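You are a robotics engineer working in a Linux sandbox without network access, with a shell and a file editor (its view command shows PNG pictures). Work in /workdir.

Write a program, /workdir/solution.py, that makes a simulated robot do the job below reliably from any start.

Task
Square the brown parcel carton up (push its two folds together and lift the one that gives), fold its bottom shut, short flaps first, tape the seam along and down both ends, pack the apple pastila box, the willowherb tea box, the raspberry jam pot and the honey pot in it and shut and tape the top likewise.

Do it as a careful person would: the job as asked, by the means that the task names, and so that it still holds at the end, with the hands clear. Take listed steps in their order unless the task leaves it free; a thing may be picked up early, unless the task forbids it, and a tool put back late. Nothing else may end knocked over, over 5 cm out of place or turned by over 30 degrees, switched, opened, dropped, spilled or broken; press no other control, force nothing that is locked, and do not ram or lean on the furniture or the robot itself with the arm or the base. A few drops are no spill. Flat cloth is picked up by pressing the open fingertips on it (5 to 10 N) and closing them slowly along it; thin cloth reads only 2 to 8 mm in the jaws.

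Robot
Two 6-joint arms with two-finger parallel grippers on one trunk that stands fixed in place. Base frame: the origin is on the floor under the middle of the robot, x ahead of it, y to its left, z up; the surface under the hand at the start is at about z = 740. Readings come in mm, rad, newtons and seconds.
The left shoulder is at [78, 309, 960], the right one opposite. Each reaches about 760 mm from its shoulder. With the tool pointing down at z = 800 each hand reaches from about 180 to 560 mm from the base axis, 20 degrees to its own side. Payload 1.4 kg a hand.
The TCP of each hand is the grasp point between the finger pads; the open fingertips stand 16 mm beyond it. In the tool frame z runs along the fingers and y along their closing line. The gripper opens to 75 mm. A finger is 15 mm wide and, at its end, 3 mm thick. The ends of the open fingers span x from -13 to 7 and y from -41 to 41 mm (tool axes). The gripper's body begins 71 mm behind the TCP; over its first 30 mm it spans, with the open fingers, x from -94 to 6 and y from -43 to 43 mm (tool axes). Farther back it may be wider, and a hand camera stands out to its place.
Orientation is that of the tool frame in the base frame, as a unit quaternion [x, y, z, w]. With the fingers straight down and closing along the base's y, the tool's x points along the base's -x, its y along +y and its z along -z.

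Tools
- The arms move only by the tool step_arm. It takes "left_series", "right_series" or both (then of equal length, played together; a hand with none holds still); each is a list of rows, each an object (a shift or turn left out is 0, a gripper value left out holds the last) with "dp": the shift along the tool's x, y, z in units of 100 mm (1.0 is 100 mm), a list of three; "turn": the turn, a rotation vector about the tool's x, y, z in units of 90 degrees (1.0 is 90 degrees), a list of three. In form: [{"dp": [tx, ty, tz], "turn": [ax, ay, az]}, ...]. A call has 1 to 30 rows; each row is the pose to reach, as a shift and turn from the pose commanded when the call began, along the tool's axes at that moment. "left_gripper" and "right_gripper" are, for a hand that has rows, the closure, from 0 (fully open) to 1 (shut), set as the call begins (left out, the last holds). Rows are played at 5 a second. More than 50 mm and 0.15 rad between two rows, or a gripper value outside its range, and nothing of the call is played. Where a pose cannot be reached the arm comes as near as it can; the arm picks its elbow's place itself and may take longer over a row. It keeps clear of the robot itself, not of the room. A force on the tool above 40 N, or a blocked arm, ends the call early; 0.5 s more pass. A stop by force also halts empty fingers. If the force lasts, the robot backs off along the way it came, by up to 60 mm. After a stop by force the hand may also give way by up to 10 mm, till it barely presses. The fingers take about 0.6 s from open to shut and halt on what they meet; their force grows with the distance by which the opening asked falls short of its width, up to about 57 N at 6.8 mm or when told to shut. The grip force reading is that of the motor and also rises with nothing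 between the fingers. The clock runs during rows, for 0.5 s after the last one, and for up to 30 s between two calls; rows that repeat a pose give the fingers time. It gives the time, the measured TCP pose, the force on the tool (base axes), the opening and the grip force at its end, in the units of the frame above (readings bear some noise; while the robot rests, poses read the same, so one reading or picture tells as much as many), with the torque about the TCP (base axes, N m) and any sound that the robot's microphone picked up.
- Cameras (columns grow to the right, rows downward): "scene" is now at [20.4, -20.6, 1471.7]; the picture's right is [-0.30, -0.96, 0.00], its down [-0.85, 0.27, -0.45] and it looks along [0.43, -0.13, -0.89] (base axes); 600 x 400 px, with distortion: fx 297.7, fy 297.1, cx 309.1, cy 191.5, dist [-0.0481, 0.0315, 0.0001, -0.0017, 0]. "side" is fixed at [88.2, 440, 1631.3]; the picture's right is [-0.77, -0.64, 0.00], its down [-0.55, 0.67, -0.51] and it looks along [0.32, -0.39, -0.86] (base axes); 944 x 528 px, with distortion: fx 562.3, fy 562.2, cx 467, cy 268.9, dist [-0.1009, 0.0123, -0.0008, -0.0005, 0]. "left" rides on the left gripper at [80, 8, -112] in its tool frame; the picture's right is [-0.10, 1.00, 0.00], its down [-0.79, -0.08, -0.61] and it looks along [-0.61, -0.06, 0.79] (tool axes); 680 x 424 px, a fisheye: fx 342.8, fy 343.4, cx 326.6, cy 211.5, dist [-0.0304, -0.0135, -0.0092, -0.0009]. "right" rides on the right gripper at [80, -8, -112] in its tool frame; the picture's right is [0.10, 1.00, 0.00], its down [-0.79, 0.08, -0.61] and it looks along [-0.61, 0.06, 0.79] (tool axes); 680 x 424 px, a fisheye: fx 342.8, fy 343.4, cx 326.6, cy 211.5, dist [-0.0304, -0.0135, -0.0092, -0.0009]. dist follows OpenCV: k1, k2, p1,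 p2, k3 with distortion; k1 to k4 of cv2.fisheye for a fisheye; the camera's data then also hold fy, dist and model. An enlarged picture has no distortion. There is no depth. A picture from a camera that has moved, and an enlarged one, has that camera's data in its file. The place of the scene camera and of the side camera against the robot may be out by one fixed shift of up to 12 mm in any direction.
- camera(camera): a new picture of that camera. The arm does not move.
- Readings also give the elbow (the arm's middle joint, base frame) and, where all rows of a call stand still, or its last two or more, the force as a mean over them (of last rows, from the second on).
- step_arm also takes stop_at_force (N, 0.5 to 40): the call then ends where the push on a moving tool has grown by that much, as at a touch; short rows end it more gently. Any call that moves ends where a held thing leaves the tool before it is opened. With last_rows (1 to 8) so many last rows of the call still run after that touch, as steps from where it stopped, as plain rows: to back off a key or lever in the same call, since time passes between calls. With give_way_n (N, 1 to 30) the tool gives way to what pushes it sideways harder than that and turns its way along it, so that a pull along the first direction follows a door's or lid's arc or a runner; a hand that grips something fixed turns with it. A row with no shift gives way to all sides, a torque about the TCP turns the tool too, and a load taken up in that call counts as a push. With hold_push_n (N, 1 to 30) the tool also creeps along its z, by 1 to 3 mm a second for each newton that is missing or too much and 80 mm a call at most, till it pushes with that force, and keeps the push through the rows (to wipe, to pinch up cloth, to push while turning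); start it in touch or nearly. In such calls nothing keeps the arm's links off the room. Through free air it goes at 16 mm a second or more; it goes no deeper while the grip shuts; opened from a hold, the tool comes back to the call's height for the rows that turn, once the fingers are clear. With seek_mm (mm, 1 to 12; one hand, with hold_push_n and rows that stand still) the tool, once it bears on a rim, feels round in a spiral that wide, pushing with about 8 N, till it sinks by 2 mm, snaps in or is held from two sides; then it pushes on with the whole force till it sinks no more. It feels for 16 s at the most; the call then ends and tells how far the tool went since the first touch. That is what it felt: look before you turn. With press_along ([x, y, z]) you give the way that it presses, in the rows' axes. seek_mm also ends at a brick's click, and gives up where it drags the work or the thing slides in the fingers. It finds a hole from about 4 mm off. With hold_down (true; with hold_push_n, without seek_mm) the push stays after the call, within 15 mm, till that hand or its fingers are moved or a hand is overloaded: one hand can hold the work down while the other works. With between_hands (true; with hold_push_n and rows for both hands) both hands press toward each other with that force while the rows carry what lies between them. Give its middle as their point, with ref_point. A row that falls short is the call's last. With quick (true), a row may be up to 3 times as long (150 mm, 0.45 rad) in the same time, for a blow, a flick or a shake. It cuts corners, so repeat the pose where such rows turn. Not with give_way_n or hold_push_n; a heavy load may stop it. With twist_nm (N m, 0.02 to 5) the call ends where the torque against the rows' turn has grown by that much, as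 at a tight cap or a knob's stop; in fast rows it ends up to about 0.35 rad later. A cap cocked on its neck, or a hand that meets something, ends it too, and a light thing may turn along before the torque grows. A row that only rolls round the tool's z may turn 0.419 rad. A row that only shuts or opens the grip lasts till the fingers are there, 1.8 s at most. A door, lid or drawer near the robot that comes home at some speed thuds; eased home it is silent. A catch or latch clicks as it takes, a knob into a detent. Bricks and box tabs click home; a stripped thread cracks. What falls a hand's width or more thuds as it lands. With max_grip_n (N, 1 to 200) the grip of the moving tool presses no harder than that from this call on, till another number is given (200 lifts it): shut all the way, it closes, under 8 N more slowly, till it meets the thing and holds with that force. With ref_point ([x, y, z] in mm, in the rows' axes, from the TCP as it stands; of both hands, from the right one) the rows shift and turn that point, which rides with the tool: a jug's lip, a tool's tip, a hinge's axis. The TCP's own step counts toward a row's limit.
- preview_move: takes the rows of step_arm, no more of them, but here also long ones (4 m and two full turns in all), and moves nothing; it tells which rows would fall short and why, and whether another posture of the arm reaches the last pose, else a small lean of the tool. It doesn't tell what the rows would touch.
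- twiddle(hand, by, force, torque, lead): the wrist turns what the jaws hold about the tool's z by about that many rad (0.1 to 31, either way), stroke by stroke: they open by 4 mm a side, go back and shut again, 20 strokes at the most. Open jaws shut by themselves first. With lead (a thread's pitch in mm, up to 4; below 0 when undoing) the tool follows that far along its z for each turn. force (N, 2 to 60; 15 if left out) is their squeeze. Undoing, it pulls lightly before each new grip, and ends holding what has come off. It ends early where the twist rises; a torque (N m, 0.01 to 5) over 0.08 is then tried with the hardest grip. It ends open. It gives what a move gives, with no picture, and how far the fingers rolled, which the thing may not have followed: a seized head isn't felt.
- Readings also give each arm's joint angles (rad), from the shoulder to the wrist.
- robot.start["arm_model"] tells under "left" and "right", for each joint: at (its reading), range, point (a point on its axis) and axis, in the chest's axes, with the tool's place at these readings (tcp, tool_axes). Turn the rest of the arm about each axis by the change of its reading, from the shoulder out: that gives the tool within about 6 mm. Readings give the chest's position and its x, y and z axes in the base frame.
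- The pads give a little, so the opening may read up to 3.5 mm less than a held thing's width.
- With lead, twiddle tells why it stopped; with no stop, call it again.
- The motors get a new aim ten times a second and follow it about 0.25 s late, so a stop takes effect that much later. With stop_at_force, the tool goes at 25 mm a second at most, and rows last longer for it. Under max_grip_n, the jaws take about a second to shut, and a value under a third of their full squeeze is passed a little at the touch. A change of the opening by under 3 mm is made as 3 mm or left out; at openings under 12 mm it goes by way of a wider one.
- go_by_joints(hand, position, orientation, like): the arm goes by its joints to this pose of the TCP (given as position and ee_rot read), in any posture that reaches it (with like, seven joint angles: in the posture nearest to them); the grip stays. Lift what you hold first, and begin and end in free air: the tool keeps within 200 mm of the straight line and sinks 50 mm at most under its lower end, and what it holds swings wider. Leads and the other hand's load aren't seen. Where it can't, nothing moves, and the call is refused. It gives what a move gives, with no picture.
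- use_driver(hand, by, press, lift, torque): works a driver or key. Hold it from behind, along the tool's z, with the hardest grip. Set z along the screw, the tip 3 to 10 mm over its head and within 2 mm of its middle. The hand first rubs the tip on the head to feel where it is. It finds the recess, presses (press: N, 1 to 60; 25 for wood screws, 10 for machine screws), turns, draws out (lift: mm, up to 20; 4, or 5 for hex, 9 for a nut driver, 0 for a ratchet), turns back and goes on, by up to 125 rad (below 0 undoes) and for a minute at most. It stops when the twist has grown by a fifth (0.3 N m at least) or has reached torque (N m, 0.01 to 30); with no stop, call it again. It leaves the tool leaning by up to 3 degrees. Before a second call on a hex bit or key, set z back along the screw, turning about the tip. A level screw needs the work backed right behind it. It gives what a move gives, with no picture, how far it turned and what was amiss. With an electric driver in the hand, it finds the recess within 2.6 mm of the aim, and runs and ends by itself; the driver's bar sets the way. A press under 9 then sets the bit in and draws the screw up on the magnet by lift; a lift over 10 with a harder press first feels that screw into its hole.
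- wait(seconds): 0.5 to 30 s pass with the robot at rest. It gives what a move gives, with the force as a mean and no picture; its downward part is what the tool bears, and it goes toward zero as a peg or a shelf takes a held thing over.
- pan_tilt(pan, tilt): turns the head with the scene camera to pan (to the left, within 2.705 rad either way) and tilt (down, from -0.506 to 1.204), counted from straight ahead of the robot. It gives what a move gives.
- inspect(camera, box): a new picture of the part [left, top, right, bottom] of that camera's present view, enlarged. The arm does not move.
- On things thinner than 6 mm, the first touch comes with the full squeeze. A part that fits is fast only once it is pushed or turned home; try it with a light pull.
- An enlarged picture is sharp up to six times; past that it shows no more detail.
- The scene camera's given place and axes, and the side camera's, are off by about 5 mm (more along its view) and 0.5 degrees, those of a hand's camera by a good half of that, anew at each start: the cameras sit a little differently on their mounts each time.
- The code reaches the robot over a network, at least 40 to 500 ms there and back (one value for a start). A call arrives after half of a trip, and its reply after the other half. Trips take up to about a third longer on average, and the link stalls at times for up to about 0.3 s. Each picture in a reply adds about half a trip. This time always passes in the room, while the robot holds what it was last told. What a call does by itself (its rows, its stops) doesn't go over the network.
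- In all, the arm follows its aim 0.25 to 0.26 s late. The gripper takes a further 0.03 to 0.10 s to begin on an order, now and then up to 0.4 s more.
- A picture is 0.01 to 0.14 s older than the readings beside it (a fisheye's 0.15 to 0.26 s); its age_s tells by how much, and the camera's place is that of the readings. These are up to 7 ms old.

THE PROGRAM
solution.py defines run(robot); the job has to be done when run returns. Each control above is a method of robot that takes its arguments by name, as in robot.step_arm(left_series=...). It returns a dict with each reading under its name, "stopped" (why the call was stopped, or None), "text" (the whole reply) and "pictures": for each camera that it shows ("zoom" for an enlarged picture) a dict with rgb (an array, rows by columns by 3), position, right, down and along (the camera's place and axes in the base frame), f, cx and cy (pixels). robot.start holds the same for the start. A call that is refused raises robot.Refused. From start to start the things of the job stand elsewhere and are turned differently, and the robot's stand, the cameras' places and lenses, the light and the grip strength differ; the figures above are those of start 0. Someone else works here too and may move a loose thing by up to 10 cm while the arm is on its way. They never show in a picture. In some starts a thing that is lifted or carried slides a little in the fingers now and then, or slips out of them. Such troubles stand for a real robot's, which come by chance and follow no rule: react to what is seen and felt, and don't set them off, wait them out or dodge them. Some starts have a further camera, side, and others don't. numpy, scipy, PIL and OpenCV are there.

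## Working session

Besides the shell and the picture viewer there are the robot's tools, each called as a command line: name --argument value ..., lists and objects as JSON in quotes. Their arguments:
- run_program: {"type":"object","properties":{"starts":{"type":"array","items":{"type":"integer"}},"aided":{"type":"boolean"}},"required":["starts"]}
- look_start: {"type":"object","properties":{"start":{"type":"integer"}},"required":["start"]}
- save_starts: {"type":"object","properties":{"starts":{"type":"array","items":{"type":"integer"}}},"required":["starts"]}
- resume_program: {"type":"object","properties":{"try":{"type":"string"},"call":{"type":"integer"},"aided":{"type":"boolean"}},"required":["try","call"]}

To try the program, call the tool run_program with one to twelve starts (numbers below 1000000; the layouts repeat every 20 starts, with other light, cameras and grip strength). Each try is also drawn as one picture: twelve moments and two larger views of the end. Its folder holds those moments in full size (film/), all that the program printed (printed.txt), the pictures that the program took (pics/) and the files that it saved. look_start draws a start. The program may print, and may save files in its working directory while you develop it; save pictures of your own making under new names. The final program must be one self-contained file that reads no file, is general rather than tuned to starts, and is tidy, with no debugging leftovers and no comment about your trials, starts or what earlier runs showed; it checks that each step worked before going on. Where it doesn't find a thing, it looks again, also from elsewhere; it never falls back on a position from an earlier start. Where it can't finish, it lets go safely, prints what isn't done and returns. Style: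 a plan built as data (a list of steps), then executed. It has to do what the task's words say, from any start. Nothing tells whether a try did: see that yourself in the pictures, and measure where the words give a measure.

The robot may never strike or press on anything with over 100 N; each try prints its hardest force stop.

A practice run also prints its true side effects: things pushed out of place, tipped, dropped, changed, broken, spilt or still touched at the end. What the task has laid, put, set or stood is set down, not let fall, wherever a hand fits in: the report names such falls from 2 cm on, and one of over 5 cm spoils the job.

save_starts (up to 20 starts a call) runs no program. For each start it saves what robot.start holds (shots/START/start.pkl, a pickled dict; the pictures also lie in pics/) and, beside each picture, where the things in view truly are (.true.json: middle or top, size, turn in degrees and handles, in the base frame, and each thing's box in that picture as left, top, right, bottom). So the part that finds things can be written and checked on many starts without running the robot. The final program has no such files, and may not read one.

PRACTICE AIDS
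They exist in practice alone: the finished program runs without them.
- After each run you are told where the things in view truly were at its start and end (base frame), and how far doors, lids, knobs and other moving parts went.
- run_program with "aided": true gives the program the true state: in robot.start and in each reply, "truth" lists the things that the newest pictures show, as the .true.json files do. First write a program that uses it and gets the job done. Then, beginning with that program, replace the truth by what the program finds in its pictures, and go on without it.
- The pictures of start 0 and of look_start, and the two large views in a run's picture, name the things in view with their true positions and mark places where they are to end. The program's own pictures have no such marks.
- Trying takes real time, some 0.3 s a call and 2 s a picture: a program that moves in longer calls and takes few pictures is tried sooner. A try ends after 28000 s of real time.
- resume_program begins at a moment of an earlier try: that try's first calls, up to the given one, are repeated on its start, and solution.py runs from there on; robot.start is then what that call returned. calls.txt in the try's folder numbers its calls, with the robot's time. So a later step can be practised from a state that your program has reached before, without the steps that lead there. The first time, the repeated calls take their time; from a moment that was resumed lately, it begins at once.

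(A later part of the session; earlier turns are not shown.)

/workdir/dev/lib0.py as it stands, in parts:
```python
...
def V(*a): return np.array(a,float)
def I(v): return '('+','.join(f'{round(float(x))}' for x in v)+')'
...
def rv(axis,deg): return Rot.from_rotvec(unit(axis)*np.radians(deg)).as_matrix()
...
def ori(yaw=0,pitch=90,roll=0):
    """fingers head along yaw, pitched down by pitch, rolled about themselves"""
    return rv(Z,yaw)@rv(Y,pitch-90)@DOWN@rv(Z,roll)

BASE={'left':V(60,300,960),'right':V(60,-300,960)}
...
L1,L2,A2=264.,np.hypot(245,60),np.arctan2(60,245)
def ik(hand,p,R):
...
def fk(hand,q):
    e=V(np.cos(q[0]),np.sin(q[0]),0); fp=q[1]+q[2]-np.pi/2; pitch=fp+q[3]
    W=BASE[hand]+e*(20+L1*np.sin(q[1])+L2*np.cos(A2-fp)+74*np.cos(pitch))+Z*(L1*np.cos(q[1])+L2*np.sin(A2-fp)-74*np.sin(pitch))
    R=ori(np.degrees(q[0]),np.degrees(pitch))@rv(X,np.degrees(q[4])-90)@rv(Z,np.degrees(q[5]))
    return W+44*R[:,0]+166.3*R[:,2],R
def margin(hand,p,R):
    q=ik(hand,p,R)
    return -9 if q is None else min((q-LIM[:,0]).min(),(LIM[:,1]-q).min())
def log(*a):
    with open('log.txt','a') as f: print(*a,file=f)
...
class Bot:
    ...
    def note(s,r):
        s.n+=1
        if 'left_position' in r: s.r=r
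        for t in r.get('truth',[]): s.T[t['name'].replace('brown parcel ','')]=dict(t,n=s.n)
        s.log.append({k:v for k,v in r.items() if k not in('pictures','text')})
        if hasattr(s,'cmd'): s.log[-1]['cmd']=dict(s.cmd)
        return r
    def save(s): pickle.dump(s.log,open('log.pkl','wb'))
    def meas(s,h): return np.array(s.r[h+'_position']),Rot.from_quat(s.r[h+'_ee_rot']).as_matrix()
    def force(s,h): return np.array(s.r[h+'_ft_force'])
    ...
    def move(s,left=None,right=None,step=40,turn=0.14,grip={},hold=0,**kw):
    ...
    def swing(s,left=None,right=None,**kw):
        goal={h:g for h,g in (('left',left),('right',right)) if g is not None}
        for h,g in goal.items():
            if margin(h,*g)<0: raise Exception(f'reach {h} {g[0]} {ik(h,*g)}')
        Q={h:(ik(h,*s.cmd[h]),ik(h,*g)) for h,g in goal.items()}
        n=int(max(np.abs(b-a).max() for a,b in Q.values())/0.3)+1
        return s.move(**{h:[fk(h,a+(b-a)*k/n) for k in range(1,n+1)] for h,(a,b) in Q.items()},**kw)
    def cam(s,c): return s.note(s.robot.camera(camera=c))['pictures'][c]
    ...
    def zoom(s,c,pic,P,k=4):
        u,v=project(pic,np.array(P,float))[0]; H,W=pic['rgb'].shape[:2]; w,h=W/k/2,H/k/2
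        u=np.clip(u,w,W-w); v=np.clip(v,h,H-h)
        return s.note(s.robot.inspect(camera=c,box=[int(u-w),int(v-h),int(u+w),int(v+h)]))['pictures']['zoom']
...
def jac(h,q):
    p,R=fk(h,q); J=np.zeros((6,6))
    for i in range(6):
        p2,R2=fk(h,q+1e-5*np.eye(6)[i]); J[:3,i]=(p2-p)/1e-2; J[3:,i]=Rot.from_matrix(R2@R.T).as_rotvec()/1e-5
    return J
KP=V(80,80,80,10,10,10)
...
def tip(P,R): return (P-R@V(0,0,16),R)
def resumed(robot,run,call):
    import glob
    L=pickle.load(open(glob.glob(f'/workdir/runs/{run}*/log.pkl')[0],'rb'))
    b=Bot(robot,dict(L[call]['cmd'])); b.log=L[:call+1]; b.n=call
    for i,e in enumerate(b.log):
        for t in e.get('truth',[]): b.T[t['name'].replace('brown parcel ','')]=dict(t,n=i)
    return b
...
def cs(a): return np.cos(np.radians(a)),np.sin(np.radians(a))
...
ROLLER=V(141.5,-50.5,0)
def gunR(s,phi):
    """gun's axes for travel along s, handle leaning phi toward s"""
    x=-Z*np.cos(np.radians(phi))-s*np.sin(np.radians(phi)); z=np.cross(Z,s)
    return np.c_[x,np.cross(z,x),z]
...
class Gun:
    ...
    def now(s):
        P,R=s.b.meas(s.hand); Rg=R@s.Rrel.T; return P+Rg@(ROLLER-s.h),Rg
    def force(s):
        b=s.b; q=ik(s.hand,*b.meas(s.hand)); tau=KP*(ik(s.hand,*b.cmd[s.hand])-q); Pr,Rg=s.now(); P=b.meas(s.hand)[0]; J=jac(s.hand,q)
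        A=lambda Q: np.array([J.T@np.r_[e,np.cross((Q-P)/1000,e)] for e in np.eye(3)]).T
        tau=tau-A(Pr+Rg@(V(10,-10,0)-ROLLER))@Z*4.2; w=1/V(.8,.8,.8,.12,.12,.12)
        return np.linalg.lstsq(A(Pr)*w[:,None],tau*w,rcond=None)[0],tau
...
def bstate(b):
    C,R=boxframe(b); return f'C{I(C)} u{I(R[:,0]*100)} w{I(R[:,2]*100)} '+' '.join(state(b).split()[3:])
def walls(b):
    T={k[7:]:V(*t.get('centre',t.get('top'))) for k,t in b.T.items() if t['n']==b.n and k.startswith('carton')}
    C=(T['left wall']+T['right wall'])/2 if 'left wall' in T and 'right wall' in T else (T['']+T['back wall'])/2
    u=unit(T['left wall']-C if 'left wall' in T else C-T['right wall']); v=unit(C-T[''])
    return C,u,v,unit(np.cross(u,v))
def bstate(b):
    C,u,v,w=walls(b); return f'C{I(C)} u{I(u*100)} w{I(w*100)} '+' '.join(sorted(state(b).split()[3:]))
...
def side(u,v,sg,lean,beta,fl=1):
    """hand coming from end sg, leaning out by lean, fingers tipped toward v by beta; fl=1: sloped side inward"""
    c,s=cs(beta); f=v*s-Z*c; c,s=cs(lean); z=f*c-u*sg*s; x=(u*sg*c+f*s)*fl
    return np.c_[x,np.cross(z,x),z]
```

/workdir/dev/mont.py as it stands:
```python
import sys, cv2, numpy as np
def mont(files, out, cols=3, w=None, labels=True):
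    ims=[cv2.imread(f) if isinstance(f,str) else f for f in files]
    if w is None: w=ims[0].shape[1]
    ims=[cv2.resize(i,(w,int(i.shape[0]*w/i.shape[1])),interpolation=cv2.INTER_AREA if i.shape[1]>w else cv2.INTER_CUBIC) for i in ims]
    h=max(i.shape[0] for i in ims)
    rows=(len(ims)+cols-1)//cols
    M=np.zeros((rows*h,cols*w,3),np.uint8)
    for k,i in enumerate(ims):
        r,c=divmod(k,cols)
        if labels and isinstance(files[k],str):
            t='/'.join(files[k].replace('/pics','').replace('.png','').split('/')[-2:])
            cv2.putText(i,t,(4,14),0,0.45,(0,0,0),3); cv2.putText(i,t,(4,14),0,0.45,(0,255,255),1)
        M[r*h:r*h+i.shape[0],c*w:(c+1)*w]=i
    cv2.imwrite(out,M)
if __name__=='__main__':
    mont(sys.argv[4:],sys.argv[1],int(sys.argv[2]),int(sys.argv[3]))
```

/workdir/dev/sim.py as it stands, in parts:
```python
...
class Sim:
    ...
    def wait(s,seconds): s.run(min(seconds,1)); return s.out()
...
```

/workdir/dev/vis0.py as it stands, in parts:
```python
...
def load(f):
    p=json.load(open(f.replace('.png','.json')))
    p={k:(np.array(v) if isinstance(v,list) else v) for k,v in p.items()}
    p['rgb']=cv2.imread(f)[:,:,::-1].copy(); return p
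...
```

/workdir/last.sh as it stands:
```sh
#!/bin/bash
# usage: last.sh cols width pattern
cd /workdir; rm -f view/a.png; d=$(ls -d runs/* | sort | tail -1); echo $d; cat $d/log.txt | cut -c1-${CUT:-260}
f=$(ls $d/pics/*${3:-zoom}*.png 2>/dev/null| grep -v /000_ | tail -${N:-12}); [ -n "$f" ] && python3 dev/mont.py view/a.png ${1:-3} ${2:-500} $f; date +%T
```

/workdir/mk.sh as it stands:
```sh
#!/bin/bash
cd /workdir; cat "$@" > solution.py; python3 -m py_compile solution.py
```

View /workdir/view/a.png

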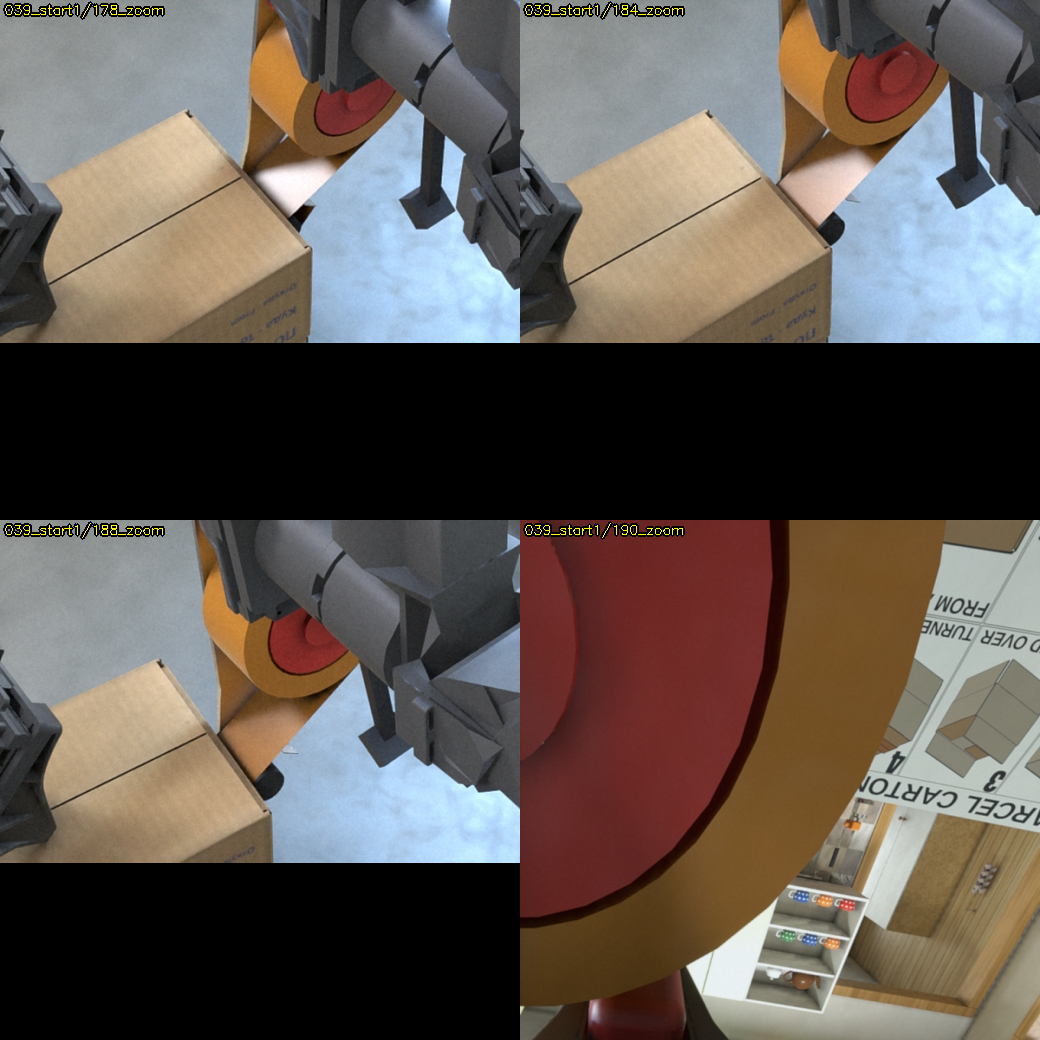

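```bash
cd /workdir
cat >> dev/lib0.py <<'E'
def gstep(s,P,Rg,n=None,Fn=0,gain=.7,**kw):
    """one servo step of the roller; n = direction of push"""
    b,h=s.b,s.hand
    if not hasattr(s,'dq'): s.dq=np.zeros(6)
    tool=lambda P: (P+Rg@(s.h-ROLLER),Rg@s.Rrel)
    q=ik(h,*tool(P)); J=jac(h,q); tq=lambda F,Q: J.T@np.r_[F,np.cross((Q-tool(P)[0])/1000,F)]
    tau=tq(Z*4.2,P+Rg@(V(10,-10,0)-ROLLER))
    if n is not None:
        a=tq(n,P); w=1/V(.8,.8,.8,.12,.12,.12)**2
        s.dq-=a*((a*w)@(s.dq*KP))/((a*w)@a)/KP; tau=tau+a*Fn
    r=b.move(**{h:fk(h,q+tau/KP+s.dq)},step=10,**kw)
    Pm=s.now()[0]; Pd=P if n is None else P+n*(n@(Pm-P))
    s.dq+=gain*(ik(h,*tool(Pd))-ik(h,*b.meas(h))); b.log[-1]['dq']=s.dq.copy()
    return Pm-P
Gun.step=gstep
E
cat > dev/e26.py <<'E'
def run(robot):
    b=resumed(robot,'039',138); p=b.cam('scene')
    g=Gun(b,*pickle.load(open('/workdir/runs/038_start1/grasp.pkl','rb')))
    C,u,v,w=walls(b); T=C+Z*54; RL=side(u,v,1,45,0)
    def go(d,z,phi,n,F):
        e=g.step(T+u*d+Z*z,gunR(u,phi),n,F); F,tau=g.force(); Rg=g.now()[1]
        log(f'[{b.n}] {d},{z},{phi} e{I(e)} lean {np.degrees(np.arcsin(Rg[2,2])):.0f} F{F}',I(walls(b)[0]),*[round(b.T[f'carton {k} bottom flap']['now']) for k in('front','back')],[n for n in b.T if 'tape' in n and 'gun' not in n])
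    for z in (-45,-30,-18,-8): go(-116,z,0,u,3.5)
    go(-116,2,0,u,1); go(-116,14,0,u,0); go(-98,16,0,None,0); go(-95,12,0,-Z,2)
    b.zoom('scene',p,T-u*100,4)
    for d in (-90,-75,-60,-45): go(d,12,0,-Z,4)
    b.zoom('scene',p,T-u*100,4)
    b.move(left=[tip(T+u*55+Z*10,RL),tip(T+u*70+Z*70,RL),tip(T+u*230+Z*70,RL)],step=20); log(bstate(b))
    for d in (-25,0,25,50,75,90): go(d,12,0,-Z,4)
    b.zoom('scene',p,T,2.5); q=b.cam('side'); b.zoom('side',q,T,3.5); go(90,12,0,-Z,4)
    b.save()
E
./mk.sh dev/lib0.py dev/e26.py; python3 dev/dry.py 1 039 138 2>&1 | tail -1 | cut -c1-250
```

```text
Exception: reach right [ 284.5 -281.   792. ] [ 0.1 -0.2  3.1 -0.5  1.5 -0.1]
```

resume_program --try "039_start1" --call 138 --aided true

```text
start 1: the program ran to its end; ended at 304 s after 26 calls; force stops 0; side effects: parcel gun is still touched; picture: runs/040_start1/film.png
truly, at the start (base frame, mm): brown parcel carton middle [449.0, -173.0, 742.0], turned -90.0 degrees; apple pastila box middle [503.0, 98.0, 765.0], turned -104.0 degrees; brown parcel carton inside top [404.0, -173.0, 813.0], turned -90.0 degrees; willowherb tea box middle [584.0, 79.0, 783.0], turned -104.0 degrees; raspberry jam pot middle [428.0, 162.0, 785.0], turned -104.0 degrees; honey pot middle [407.0, 76.0, 785.0], turned -104.0 degrees; brown parcel carton left bottom flap middle [366.0, -143.0, 748.0], turned to 0.0 degrees (shut 90.0, open 0.0); brown parcel carton front bottom flap middle [362.0, -173.0, 742.0], turned to 0.0 degrees (shut 90.0, open 0.0); brown parcel carton left wall middle [449.0, -143.0, 748.0], turned to 2.0 degrees (shut 90.0, open 0.0); brown parcel carton back bottom flap middle [362.0, -313.0, 751.0], turned to 0.0 degrees (shut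 90.0, open 0.0); brown parcel carton back wall middle [448.0, -313.0, 751.0], turned to 178.0 degrees (shut 90.0, open 0.0); brown parcel carton left top flap middle [531.0, -143.0, 748.0], turned to 0.0 degrees (shut 90.0, open 0.0); brown parcel carton front top flap middle [535.0, -174.0, 742.0], turned to 0.0 degrees (shut 90.0, open 0.0); brown parcel carton back top flap middle [535.0, -313.0, 751.0], turned to 0.0 degrees (shut 90.0, open 0.0); parcel goods board middle [495.0, 100.0, 744.0], turned -104.0 degrees
truly, at the end (base frame, mm): brown parcel carton middle [349.0, -203.0, 861.0], turned -90.0 degrees; apple pastila box middle [503.0, 98.0, 765.0], turned -104.0 degrees; brown parcel carton inside top [421.0, -202.0, 906.0], turned -90.0 degrees; willowherb tea box middle [584.0, 79.0, 783.0], turned -104.0 degrees; raspberry jam pot middle [428.0, 162.0, 785.0], turned -104.0 degrees; honey pot middle [407.0, 76.0, 785.0], turned -104.0 degrees; red tape gun middle [423.0, -162.0, 1068.0], turned -126.0 degrees; brown parcel carton left wall middle [421.0, -100.0, 861.0], turned to 89.9 degrees (shut 90.0, open 0.0); brown parcel carton left bottom flap middle [421.0, -136.0, 908.0], turned to 90.0 degrees (shut 90.0, open 0.0); brown parcel carton back bottom flap middle [457.0, -202.0, 912.0], turned to 90.3 degrees (shut 90.0, open 0.0); brown parcel carton front bottom flap middle [385.0, -202.0, 912.0], turned to 90.3 degrees (shut 90.0, open 0.0); brown parcel carton right bottom flap middle [421.0, -268.0, 908.0], turned to 90.0 degrees (shut 90.0, open 0.0); brown parcel carton left top flap middle [421.0, -100.0, 779.0], turned to 0.0 degrees (shut 90.0, open 0.0); brown parcel carton back wall middle [493.0, -202.0, 861.0], turned to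 90.1 degrees (shut 90.0, open 0.0); parcel goods board middle [495.0, 100.0, 744.0], turned -104.0 degrees; brown parcel carton right wall middle [422.0, -304.0, 861.0], turned to 89.9 degrees (shut 90.0, open 0.0)
truly, parts that move: brown parcel carton left bottom flap turns from 90 (shut) to 0 (open) degrees: 0 at the start, 0 to 90 on the way, 90 at the end; brown parcel carton front bottom flap turns from 90 (shut) to 0 (open) degrees: 0 at the start, 0 to 90.3 on the way, 90.3 at the end; brown parcel carton left wall turns from 90 (shut) to 0 (open) degrees: 2 at the start, 2 to 89.9 on the way, 89.9 at the end; brown parcel carton back bottom flap turns from 90 (shut) to 0 (open) degrees: 0 at the start, 0 to 90.3 on the way, 90.3 at the end; brown parcel carton back wall turns from 90 (shut) to 0 (open) degrees: 178 at the start, 90.1 to 178 on the way, 90.1 at the end; brown parcel carton left top flap turns from 90 (shut) to 0 (open) degrees: 0 at the start, 0 to 0 on the way, 0 at the end; brown parcel carton front top flap turns from 90 (shut) to 0 (open) degrees: 0 at the start, 0 to 0.5 on the way, 0.5 at the end; brown parcel carton back top flap turns from 90 (shut) to 0 (open) degrees: 0 at the start, 0 to 0 on the way, 0 at the end
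```

```bash
cd /workdir && N=4 CUT=220 ./last.sh 2 520
```

```text
runs/040_start1
[140] -116,-45,0 e(0,-1,-6) lean 0 F[-8.4  2.4  6.9] (422,-202,861) 90 90 []
   >> ['heard: rip']
[141] -116,-30,0 e(-3,-1,-5) lean 1 F[-6.6  2.6  6.1] (422,-202,862) 90 90 []
   >> ['heard: rip']
[142] -116,-18,0 e(0,-1,-2) lean -0 F[-7.4  2.3  6.3] (422,-202,861) 90 90 []
[143] -116,-8,0 e(-1,-1,1) lean 0 F[-5.5  2.5  4.8] (422,-202,862) 90 90 []
[144] -116,2,0 e(0,-1,0) lean -0 F[-5.3  0.1  4.4] (422,-202,861) 90 90 []
[145] -116,14,0 e(1,-1,1) lean -0 F[-4.9 -0.9  3.9] (422,-202,861) 90 90 []
[146] -98,16,0 e(1,-2,1) lean 0 F[-4.4 -1.1  3.6] (422,-202,861) 90 90 []
[147] -95,12,0 e(-1,-2,2) lean 1 F[-2.  -0.5  0.4] (422,-202,861) 90 90 []
   >> ['heard: rip']
[149] -90,12,0 e(-2,-2,1) lean 1 F[-0.3 -0.  -2.9] (422,-202,861) 90 90 []
   >> ['heard: rip']
[150] -75,12,0 e(-2,-2,1) lean 0 F[ 0.4  0.2 -4.1] (422,-202,861) 90 90 []
[151] -60,12,0 e(-1,-1,1) lean -0 F[ 0.8  0.2 -4.6] (422,-202,861) 90 90 []
   >> ['heard: rip']
[152] -45,12,0 e(-1,-1,1) lean -0 F[ 1.   0.3 -4.9] (422,-202,861) 90 90 []
C(422,-202,861) u(0,100,0) w(0,0,-100) bbf=90 fbf=90 lbf=90 lw=90 rbf=90 rw=90
   >> ['heard: rip']
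[155] -25,12,0 e(0,1,1) lean -0 F[ 0.7  0.1 -4.8] (422,-202,861) 90 90 []
   >> ['heard: rip']
[156] 0,12,0 e(0,1,1) lean -0 F[-0.5  0.1 -3.8] (422,-202,861) 90 90 []
   >> ['heard: rip']
[157] 25,12,0 e(0,1,1) lean -0 F[-0.5 -0.  -3.6] (422,-202,861) 90 90 []
   >> ['heard: rip']
[158] 50,12,0 e(0,1,1) lean 0 F[-0.7 -0.2 -3.2] (422,-202,861) 90 90 []
   >> ['heard: rip']
[159] 75,12,0 e(0,1,1) lean 0 F[-0.7 -0.3 -3.2] (422,-202,861) 90 90 []
   >> ['heard: rip']
[160] 90,12,0 e(0,0,1) lean 0 F[-1.  -0.1 -3.1] (422,-202,861) 90 90 []
[164] 90,12,0 e(0,0,1) lean 0 F[-0.9 -0.1 -3.1] (422,-202,861) 90 90 []
10:00:47
```

View /workdir/view/a.png

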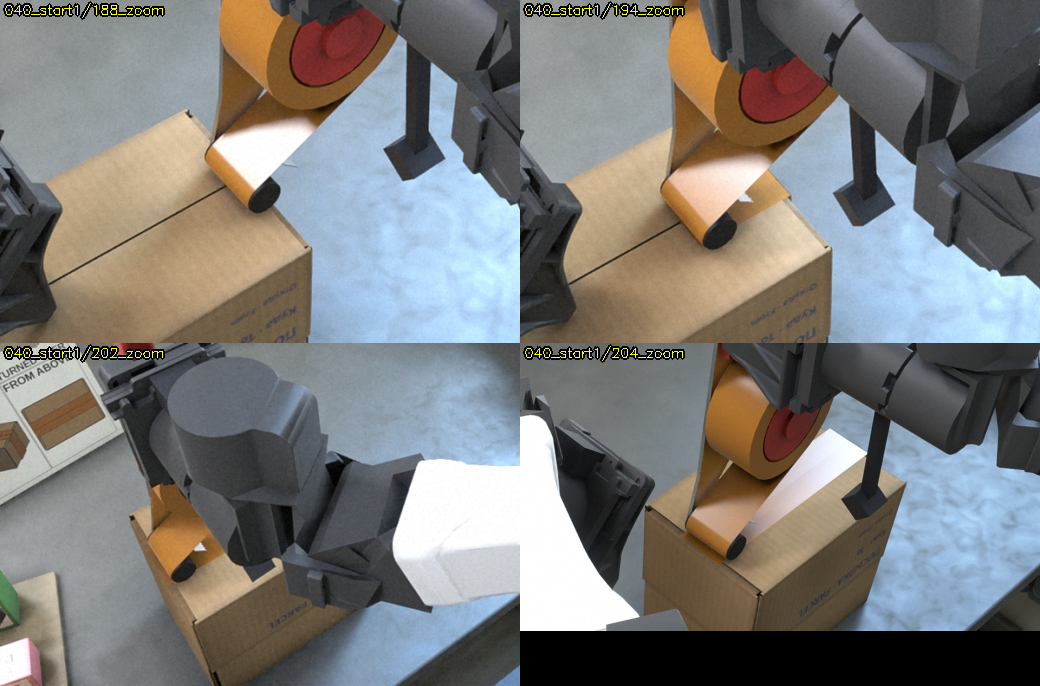

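```bash
cd /workdir
cat > dev/e27.py <<'E'
def run(robot):
    b=resumed(robot,'040',164); q=b.cam('side')
    g=Gun(b,*pickle.load(open('/workdir/runs/038_start1/grasp.pkl','rb'))); g.dq=b.log[164]['dq']
    C,u,v,w=walls(b); T=C+Z*54; RL=side(u,v,1,45,0)
    def go(d,z,phi,n,F):
        e=g.step(T+u*d+Z*z,gunR(u,phi),n,F); F,tau=g.force(); Rg=g.now()[1]
        log(f'[{b.n}] {d},{z},{phi} e{I(e)} lean {np.degrees(np.arcsin(Rg[2,2])):.0f} F{F}',I(walls(b)[0]),I(walls(b)[3]*100),*[round(b.T[f'carton {k} bottom flap']['now']) for k in('front','back')])
    b.swing(left=(V(250,480,950),ori(20,80)))
    for f in (20,40,58): go(92,12,f,-Z,3)
    go(100,12,58,-Z,1); go(110,11,58,None,0); go(117,0,58,None,0)
    b.zoom('side',q,T+u*100,5)
    for z,d in ((-12,115),(-25,113),(-38,112),(-50,111)): go(d,z,58,None,0)
    b.zoom('side',q,T+u*100,5)
    for f in (48,38,28,18): go(111,-50,f,None,0)
    b.zoom('side',q,T+u*100,5)
    go(130,-50,18,None,0); go(160,-40,18,None,0); go(190,0,18,None,0)
    b.zoom('side',q,T+u*100,4)
    b.save()
E
./mk.sh dev/lib0.py dev/e27.py; python3 dev/dry.py 1 040 164 2>&1 | tail -1 | cut -c1-250
```

```text
dry ok
```

resume_program --try "040_start1" --call 164 --aided true

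```text
start 1: the program ran to its end; ended at 334 s after 23 calls; force stops 0; side effects: parcel gun is still touched; picture: runs/041_start1/film.png
truly, at the start (base frame, mm): brown parcel carton middle [449.0, -173.0, 742.0], turned -90.0 degrees; apple pastila box middle [503.0, 98.0, 765.0], turned -104.0 degrees; brown parcel carton inside top [404.0, -173.0, 813.0], turned -90.0 degrees; willowherb tea box middle [584.0, 79.0, 783.0], turned -104.0 degrees; raspberry jam pot middle [428.0, 162.0, 785.0], turned -104.0 degrees; honey pot middle [407.0, 76.0, 785.0], turned -104.0 degrees; brown parcel carton left bottom flap middle [366.0, -143.0, 748.0], turned to 0.0 degrees (shut 90.0, open 0.0); brown parcel carton front bottom flap middle [362.0, -173.0, 742.0], turned to 0.0 degrees (shut 90.0, open 0.0); brown parcel carton left wall middle [449.0, -143.0, 748.0], turned to 2.0 degrees (shut 90.0, open 0.0); brown parcel carton back bottom flap middle [362.0, -313.0, 751.0], turned to 0.0 degrees (shut 90.0, open 0.0); brown parcel carton back wall middle [448.0, -313.0, 751.0], turned to 178.0 degrees (shut 90.0, open 0.0); brown parcel carton left top flap middle [531.0, -143.0, 748.0], turned to 0.0 degrees (shut 90.0, open 0.0); brown parcel carton front top flap middle [535.0, -174.0, 742.0], turned to 0.0 degrees (shut 90.0, open 0.0); brown parcel carton back top flap middle [535.0, -313.0, 751.0], turned to 0.0 degrees (shut 90.0, open 0.0); parcel goods board middle [495.0, 100.0, 744.0], turned -104.0 degrees
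truly, at the end (base frame, mm): brown parcel carton middle [349.0, -219.0, 861.0], turned -89.0 degrees; apple pastila box middle [503.0, 98.0, 765.0], turned -104.0 degrees; brown parcel carton inside top [421.0, -218.0, 906.0], turned -89.0 degrees; willowherb tea box middle [584.0, 79.0, 783.0], turned -104.0 degrees; raspberry jam pot middle [428.0, 162.0, 785.0], turned -104.0 degrees; honey pot middle [407.0, 76.0, 785.0], turned -104.0 degrees; red tape gun middle [423.0, -16.0, 1064.0], turned -90.0 degrees; brown parcel carton left bottom flap middle [420.0, -152.0, 908.0], turned to 90.0 degrees (shut 90.0, open 0.0); brown parcel carton left wall middle [419.0, -116.0, 861.0], turned to 89.9 degrees (shut 90.0, open 0.0); brown parcel carton back bottom flap middle [457.0, -217.0, 912.0], turned to 90.3 degrees (shut 90.0, open 0.0); brown parcel carton front bottom flap middle [385.0, -218.0, 912.0], turned to 90.3 degrees (shut 90.0, open 0.0); brown parcel carton back wall middle [493.0, -216.0, 861.0], turned to 90.1 degrees (shut 90.0, open 0.0); brown parcel carton left top flap middle [419.0, -116.0, 779.0], turned to 0.0 degrees (shut 90.0, open 0.0); brown parcel carton right bottom flap middle [422.0, -284.0, 908.0], turned to 90.0 degrees (shut 90.0, open 0.0); parcel goods board middle [495.0, 100.0, 744.0], turned -104.0 degrees; brown parcel carton back top flap middle [492.0, -216.0, 775.0], turned to 1.4 degrees (shut 90.0, open 0.0)
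truly, parts that move: brown parcel carton left bottom flap turns from 90 (shut) to 0 (open) degrees: 0 at the start, 0 to 90 on the way, 90 at the end; brown parcel carton front bottom flap turns from 90 (shut) to 0 (open) degrees: 0 at the start, 0 to 90.3 on the way, 90.3 at the end; brown parcel carton left wall turns from 90 (shut) to 0 (open) degrees: 2 at the start, 2 to 89.9 on the way, 89.9 at the end; brown parcel carton back bottom flap turns from 90 (shut) to 0 (open) degrees: 0 at the start, 0 to 90.3 on the way, 90.3 at the end; brown parcel carton back wall turns from 90 (shut) to 0 (open) degrees: 178 at the start, 90.1 to 178 on the way, 90.1 at the end; brown parcel carton left top flap turns from 90 (shut) to 0 (open) degrees: 0 at the start, 0 to 0 on the way, 0 at the end; brown parcel carton front top flap turns from 90 (shut) to 0 (open) degrees: 0 at the start, 0 to 0.5 on the way, 0.5 at the end; brown parcel carton back top flap turns from 90 (shut) to 0 (open) degrees: 0 at the start, 0 to 1.6 on the way, 1.4 at the end
```

```bash
cd /workdir && N=4 CUT=220 ./last.sh 2 520
```

```text
runs/041_start1
[167] 92,12,20 e(-1,4,0) lean 0 F[-0.  -0.5 -2.3] (422,-202,861) (0,0,-100) 90 90
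[168] 92,12,40 e(1,5,-1) lean -0 F[-0.3 -0.3 -2.6] (422,-202,861) (0,0,-100) 90 90
[169] 92,12,58 e(0,2,-1) lean 0 F[-0.5 -0.1 -2.5] (421,-202,861) (0,0,-100) 90 90
[170] 100,12,58 e(-1,-3,-1) lean 0 F[-0.7  0.2 -1.1] (421,-202,861) (0,0,-100) 90 90
[171] 110,11,58 e(0,1,-4) lean 0 F[-0.8  0.2  0.3] (421,-202,861) (0,0,-100) 90 90
[172] 117,0,58 e(-1,-1,-1) lean 0 F[-0.9  0.5  0.6] (421,-202,861) (0,0,-100) 90 90
[174] 115,-12,58 e(2,6,6) lean -0 F[-0.1 -0.2 -0. ] (421,-202,861) (0,0,-100) 90 90
[175] 113,-25,58 e(0,1,-1) lean -0 F[ 0.2 -0.7 -0.6] (421,-202,861) (0,0,-100) 90 90
[176] 112,-38,58 e(-1,1,2) lean -0 F[ 0.9 -1.  -0.9] (421,-202,861) (0,0,-100) 90 90
[177] 111,-50,58 e(-1,1,0) lean -0 F[ 1.3 -1.1 -1. ] (421,-204,861) (0,0,-100) 90 90
[179] 111,-50,48 e(0,-1,-10) lean 1 F[-0.1 -0.2  0.1] (421,-206,861) (0,0,-100) 90 90
[180] 111,-50,38 e(0,1,-2) lean -0 F[-0.1 -0.4 -0.4] (421,-207,861) (0,0,-100) 90 90
[181] 111,-50,28 e(0,2,-2) lean 0 F[-0.5 -0.3 -0.1] (421,-212,861) (0,0,-100) 90 90
[182] 111,-50,18 e(2,2,4) lean -0 F[-1.1 -0.1 -0.2] (421,-218,861) (0,0,-100) 90 90
[184] 130,-50,18 e(-3,-7,-3) lean 0 F[-0.8 -0.2  0.3] (421,-218,861) (0,0,-100) 90 90
[185] 160,-40,18 e(1,-2,0) lean -0 F[-1.3 -0.3  0.5] (421,-218,861) (0,0,-100) 90 90
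   >> ['heard: snap']
[186] 190,0,18 e(0,0,1) lean -0 F[-0.9 -0.5  0.2] (421,-218,861) (0,0,-100) 90 90
10:04:44
```

View /workdir/view/a.png

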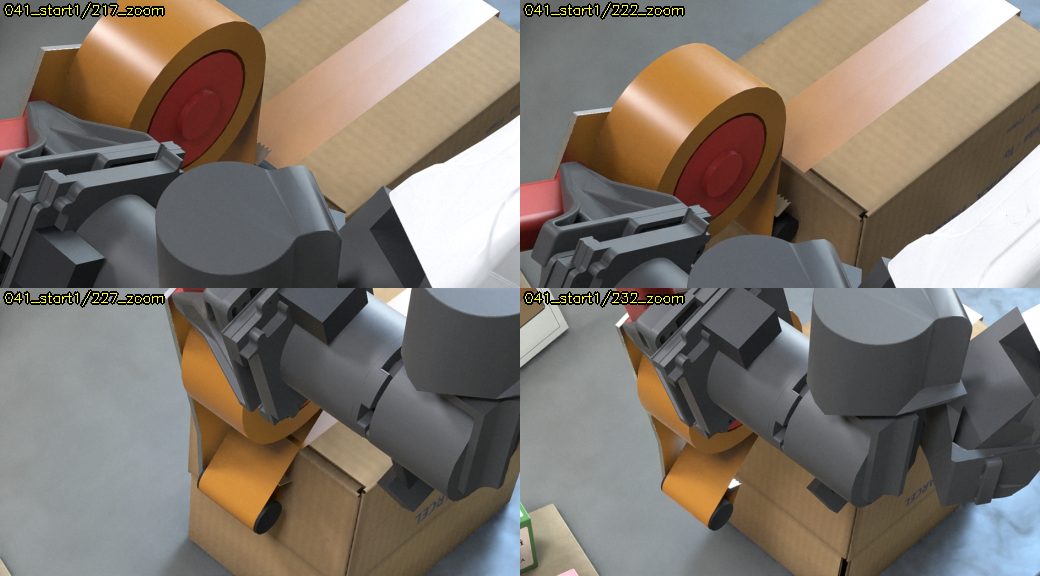

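```bash
cd /workdir
cat > dev/clear.py <<'E'
"""sphere model of arms and gun, for clearances"""
def seg(a,b,r,name,n=None):
    n=n or int(np.linalg.norm(b-a)/(r*.7))+2
    return [(a+(b-a)*t,r,name) for t in np.linspace(0,1,n)]
def armsph(h,pose,opening=0):
    p,R=pose; q=ik(h,p,R); e=V(np.cos(q[0]),np.sin(q[0]),0); fp=q[1]+q[2]-np.pi/2; pitch=fp+q[3]
    S=BASE[h]+20*e; E=S+L1*(np.sin(q[1])*e+np.cos(q[1])*Z); f=np.cos(fp)*e-np.sin(fp)*Z; n=np.sin(fp)*e+np.cos(fp)*Z
    W4=E+245*f+60*n; W5=W4+74*(np.cos(pitch)*e-np.sin(pitch)*Z); t=lambda *a: p+R@V(*a)
    o=seg(S,E,40,'upper')+seg(E+60*n+30*f,W4,38,'fore')+seg(W4,W5,42,'wrist')+seg(W5,t(-44,0,-90),33,'body')
    for y in(-33,0,33): o+=seg(t(-82,y,-78),t(-6,y,-78),14,'plate')
    for s in(-1,1):
        y=s*opening/2; o+=seg(t(0,y,12),t(-10,y+5*s,-20),6,'finger')+seg(t(-8,y+13*s,-48),t(-82,y+13*s,-58),14,'heel')
    return o+seg(t(0,0,-119),t(72,0,-119),7,'stalk')+[(t(83,0,-119),18,'cam')]
def gunsph(Pr,Rg):
    t=lambda *a: Pr+Rg@(V(*a)-ROLLER)
    o=seg(t(-150,-17,0),t(-32,-17,0),16,'handle')+seg(t(141.5,-50.5,-20),t(141.5,-50.5,20),12,'roller')
    for a in range(0,360,30): o.append((t(35.5+28*cs(a)[0],7.5+28*cs(a)[1],0),33,'roll'))
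    return o
def gap(A,B):
    a=np.array([x[0] for x in A]); b=np.array([x[0] for x in B])
    D=np.linalg.norm(a[:,None]-b[None],axis=2)-np.array([x[1] for x in A])[:,None]-np.array([x[1] for x in B])[None]
    i,j=np.unravel_index(D.argmin(),D.shape); return round(float(D[i,j])),A[i][2],B[j][2]
E
cat > /tmp/q.py <<'E'
exec(open('dev/lib0.py').read()); exec(open('dev/clear.py').read())
import itertools
h,Rrel=pickle.load(open('runs/038_start1/grasp.pkl','rb'))
for T,yaw in ((V(422,-202,915),0),(V(450,-202,915),0),(V(450,-202,915),15),(V(450,-260,915),15),(V(450,-202,848),0)):
  u=rv(Z,yaw)@Y; v=np.cross(u,Z); print(T,yaw)
  for name,states in (('snap',((95,12,80),(116,-10,80),(116,-50,75))),('cut',((95,12,80),(116,-50,75),(116,-50,35)))):
    RS=[]; mr=9
    for d,z,f in states:
        P=T+u*d+Z*z; Rg=gunR(u,f); pose=(P+Rg@(h-ROLLER),Rg@Rrel); mr=min(mr,margin('right',*pose))
        if mr>-5: RS.append(armsph('right',pose,22)+gunsph(P,Rg))
    out=[]
    for du,dv,yw,pt,rl in itertools.product((0,30,60),(0,50),(-45,-70,-90,-110),(35,50,65,80),(-90,-45,0,45,90)):
        pose=tip(T+u*du+v*dv,ori(yw,pt,rl)); m=min(margin('left',*pose),margin('left',pose[0]+Z*50,pose[1]))
        if m>.2: L=armsph('left',pose); out.append((min(gap(L,r) for r in RS),round(float(m),2),du,dv,yw,pt,rl))
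    print('  ',name,round(mr,2),sorted(out)[::-1][:3])
E
python3 /tmp/q.py
```

```text
[ 422. -202.  915.] 0
   snap 0.4 [((28, 'plate', 'roller'), 0.61, 0, 0, -45, 50, -45), ((20, 'cam', 'cam'), 0.67, 30, 0, -45, 50, 0), ((15, 'cam', 'roller'), 0.92, 0, 50, -45, 35, 0)]
   cut 0.41 [((-9, 'plate', 'roll'), 0.73, 30, 0, -45, 50, 45), ((-12, 'body', 'roll'), 0.92, 0, 50, -45, 35, 0), ((-17, 'fore', 'wrist'), 1.17, 0, 0, -45, 35, 0)]
[ 450. -202.  915.] 0
   snap 0.45 [((15, 'cam', 'roller'), 0.71, 0, 50, -45, 35, 0), ((12, 'fore', 'fore'), 0.26, 0, 0, -70, 50, 90), ((11, 'plate', 'roller'), 1.17, 0, 0, -45, 35, -45)]
   cut 0.46 [((-9, 'plate', 'roll'), 0.57, 30, 0, -45, 50, 45), ((-16, 'fore', 'wrist'), 0.71, 0, 50, -45, 35, 0), ((-18, 'stalk', 'roll'), 0.26, 0, 0, -70, 50, 90)]
[ 450. -202.  915.] 15
   snap 0.35 [((19, 'wrist', 'roll'), 1.04, 0, 0, -45, 35, 0), ((10, 'wrist', 'roll'), 0.26, 0, 0, -70, 50, 90), ((8, 'wrist', 'roll'), 0.58, 30, 50, -45, 50, 90)]
   cut 0.35 [((-23, 'stalk', 'roll'), 0.65, 0, 0, -45, 50, 90), ((-24, 'fore', 'heel'), 0.66, 0, 50, -70, 35, 0), ((-25, 'fore', 'handle'), 0.86, 30, 50, -70, 35, -90)]
[ 450. -260.  915.] 15
   snap 0.21 [((2, 'wrist', 'roll'), 0.85, 30, 0, -45, 35, 0), ((-5, 'plate', 'roller'), 0.61, 0, 50, -45, 35, 90), ((-7, 'wrist', 'roll'), 0.29, 30, 0, -70, 50, 90)]
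   cut 0.21 [((-22, 'stalk', 'roll'), 0.67, 30, 50, -70, 35, -90), ((-30, 'stalk', 'roll'), 0.63, 60, 0, -90, 35, -90), ((-33, 'stalk', 'roll'), 0.82, 60, 50, -70, 35, -90)]
[ 450. -202.  848.] 0
   snap 0.43 [((21, 'fore', 'fore'), 0.76, 0, 0, -45, 50, -45), ((17, 'fore', 'fore'), 0.85, 30, 0, -45, 50, 0), ((15, 'cam', 'roller'), 0.97, 0, 50, -45, 35, 0)]
   cut 0.43 [((-9, 'plate', 'roll'), 0.94, 30, 0, -45, 50, 45), ((-9, 'fore', 'wrist'), 1.19, 0, 0, -45, 35, 0), ((-11, 'stalk', 'roll'), 0.59, 0, 50, -45, 50, 90)]
```

```bash
cd /workdir && cat > dev/e28.py <<'E'
def run(robot):
    b=resumed(robot,'040',152); q=b.cam('side')
    g=Gun(b,*pickle.load(open('/workdir/runs/038_start1/grasp.pkl','rb'))); g.dq=b.log[152]['dq']
    C,u,v,w=walls(b); T=C+Z*54; RL=side(u,v,1,45,0)
    def go(d,z,phi,n,F):
        e=g.step(T+u*d+Z*z,gunR(u,phi),n,F); Fm,tau=g.force(); Rg=g.now()[1]
        log(f'[{b.n}] t{b.r["clock"]} {d},{z},{phi} F{F} e{I(e)} tau{I(tau*100)}',*[round(b.T[f'carton {k} bottom flap']['now']) for k in('front','back')])
    b.move(left=[tip(T+u*55+Z*10,RL),tip(T+u*70+Z*70,RL),tip(T+u*230+Z*70,RL)],step=20)
    b.swing(left=(V(250,480,950),ori(20,80)))
    for d,F in ((-20,2),(5,1.2),(30,.6)):
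        go(d-25,12,0,-Z,F); go(d,12,0,-Z,F)
    b.zoom('side',q,T,5)
    go(30,22,0,None,0); go(60,22,0,None,0); r=b.note(robot.wait(seconds=30)); log([l for l in r['text'].split('\n') if 'heard' in l])
    go(62,12,0,-Z,4); go(90,12,0,-Z,4)
    b.zoom('side',q,T,5)
    for z in (25,40,55,70,85,100,115,130): go(90,z,30,None,0)
    b.save()
E
./mk.sh dev/lib0.py dev/e28.py; python3 dev/dry.py 1 040 152 2>&1 | tail -1 | cut -c1-250
```

```text
TypeError: unsupported operand type(s) for -: 'NoneType' and 'float'
```

resume_program --try "040_start1" --call 152 --aided true

```text
start 1: the program ran to its end; ended at 354 s after 24 calls; force stops 0; side effects: parcel gun is still touched; picture: runs/042_start1/film.png
truly, at the start (base frame, mm): brown parcel carton middle [449.0, -173.0, 742.0], turned -90.0 degrees; apple pastila box middle [503.0, 98.0, 765.0], turned -104.0 degrees; brown parcel carton inside top [404.0, -173.0, 813.0], turned -90.0 degrees; willowherb tea box middle [584.0, 79.0, 783.0], turned -104.0 degrees; raspberry jam pot middle [428.0, 162.0, 785.0], turned -104.0 degrees; honey pot middle [407.0, 76.0, 785.0], turned -104.0 degrees; brown parcel carton left bottom flap middle [366.0, -143.0, 748.0], turned to 0.0 degrees (shut 90.0, open 0.0); brown parcel carton front bottom flap middle [362.0, -173.0, 742.0], turned to 0.0 degrees (shut 90.0, open 0.0); brown parcel carton left wall middle [449.0, -143.0, 748.0], turned to 2.0 degrees (shut 90.0, open 0.0); brown parcel carton back bottom flap middle [362.0, -313.0, 751.0], turned to 0.0 degrees (shut 90.0, open 0.0); brown parcel carton back wall middle [448.0, -313.0, 751.0], turned to 178.0 degrees (shut 90.0, open 0.0); brown parcel carton left top flap middle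 [531.0, -143.0, 748.0], turned to 0.0 degrees (shut 90.0, open 0.0); brown parcel carton front top flap middle [535.0, -174.0, 742.0], turned to 0.0 degrees (shut 90.0, open 0.0); brown parcel carton back top flap middle [535.0, -313.0, 751.0], turned to 0.0 degrees (shut 90.0, open 0.0); parcel goods board middle [495.0, 100.0, 744.0], turned -104.0 degrees
truly, at the end (base frame, mm): brown parcel carton middle [349.0, -203.0, 861.0], turned -90.0 degrees; apple pastila box middle [503.0, 98.0, 765.0], turned -104.0 degrees; brown parcel carton inside top [421.0, -202.0, 906.0], turned -90.0 degrees; willowherb tea box middle [584.0, 79.0, 783.0], turned -104.0 degrees; raspberry jam pot middle [428.0, 162.0, 785.0], turned -104.0 degrees; honey pot middle [407.0, 76.0, 785.0], turned -104.0 degrees; red tape gun middle [420.0, -83.0, 1195.0], turned -90.0 degrees; brown parcel carton left bottom flap middle [421.0, -136.0, 908.0], turned to 90.0 degrees (shut 90.0, open 0.0); brown parcel carton back bottom flap middle [457.0, -202.0, 912.0], turned to 90.3 degrees (shut 90.0, open 0.0); brown parcel carton front bottom flap middle [385.0, -202.0, 912.0], turned to 90.3 degrees (shut 90.0, open 0.0); brown parcel carton left wall middle [421.0, -100.0, 861.0], turned to 89.9 degrees (shut 90.0, open 0.0); brown parcel carton right bottom flap middle [421.0, -268.0, 908.0], turned to 90.0 degrees (shut 90.0, open 0.0); brown parcel carton back wall middle [493.0, -202.0, 861.0], turned to 90.1 degrees (shut 90.0, open 0.0); brown parcel carton right wall middle [422.0, -304.0, 861.0], turned to 89.9 degrees (shut 90.0, open 0.0); brown parcel carton left top flap middle [421.0, -100.0, 779.0], turned to 0.0 degrees (shut 90.0, open 0.0)
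truly, parts that move: brown parcel carton left bottom flap turns from 90 (shut) to 0 (open) degrees: 0 at the start, 0 to 90 on the way, 90 at the end; brown parcel carton front bottom flap turns from 90 (shut) to 0 (open) degrees: 0 at the start, 0 to 90.3 on the way, 90.3 at the end; brown parcel carton left wall turns from 90 (shut) to 0 (open) degrees: 2 at the start, 2 to 89.9 on the way, 89.9 at the end; brown parcel carton back bottom flap turns from 90 (shut) to 0 (open) degrees: 0 at the start, 0 to 90.3 on the way, 90.3 at the end; brown parcel carton back wall turns from 90 (shut) to 0 (open) degrees: 178 at the start, 90.1 to 178 on the way, 90.1 at the end; brown parcel carton left top flap turns from 90 (shut) to 0 (open) degrees: 0 at the start, 0 to 0 on the way, 0 at the end; brown parcel carton front top flap turns from 90 (shut) to 0 (open) degrees: 0 at the start, 0 to 0.5 on the way, 0.5 at the end; brown parcel carton back top flap turns from 90 (shut) to 0 (open) degrees: 0 at the start, 0 to 1.6 on the way, 1.6 at the end
```

```bash
cd /workdir && N=2 CUT=220 ./last.sh 2 520
```

```text
runs/042_start1
[156] t299.9 -45,12,0 F2 e(1,1,2) tau(35,130,52,55,-3,-2) 90 90
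[157] t301.2 -20,12,0 F2 e(0,2,2) tau(60,147,-16,57,4,-7) 90 90
[158] t302.4 -20,12,0 F1.2 e(1,2,2) tau(66,74,-51,34,9,-8) 90 90
[159] t303.7 5,12,0 F1.2 e(-1,2,2) tau(55,116,-82,27,9,-12) 90 90
[160] t304.6 5,12,0 F0.6 e(1,1,2) tau(74,54,-83,12,11,-13) 90 90
[161] t305.9 30,12,0 F0.6 e(0,1,2) tau(15,63,-123,18,3,-10) 90 90
[163] t307.3 30,22,0 F0 e(3,1,4) tau(20,-3,-139,16,3,-9) 90 90
   >> ['heard: snap']
[164] t309.0 60,22,0 F0 e(-2,-1,-1) tau(36,68,-193,7,9,-7) 90 90
[]
[166] t341.4 62,12,0 F4 e(-2,-3,1) tau(59,177,200,54,12,-13) 90 90
   >> ['heard: rip']
[167] t342.8 90,12,0 F4 e(1,-1,0) tau(34,237,70,107,-2,-15) 90 90
[169] t346.1 90,25,30 F0 e(-2,2,-3) tau(30,78,-124,4,8,-16) 90 90
[170] t347.2 90,40,30 F0 e(1,3,-5) tau(29,-51,-108,12,10,-17) 90 90
[171] t348.3 90,55,30 F0 e(1,2,-3) tau(30,-103,-102,13,16,-13) 90 90
[172] t349.4 90,70,30 F0 e(-1,-1,0) tau(22,-93,-73,5,8,-14) 90 90
[173] t350.7 90,85,30 F0 e(-1,-2,1) tau(34,-76,-70,1,6,-12) 90 90
   >> ['heard: snap']
[174] t351.9 90,100,30 F0 e(-1,-1,0) tau(30,-57,-88,4,3,-13) 90 90
[175] t353.0 90,115,30 F0 e(0,0,2) tau(39,-22,-74,6,4,-13) 90 90
[176] t354.1 90,130,30 F0 e(-1,-1,5) tau(29,36,-37,3,1,-12) 90 90
10:10:14
```

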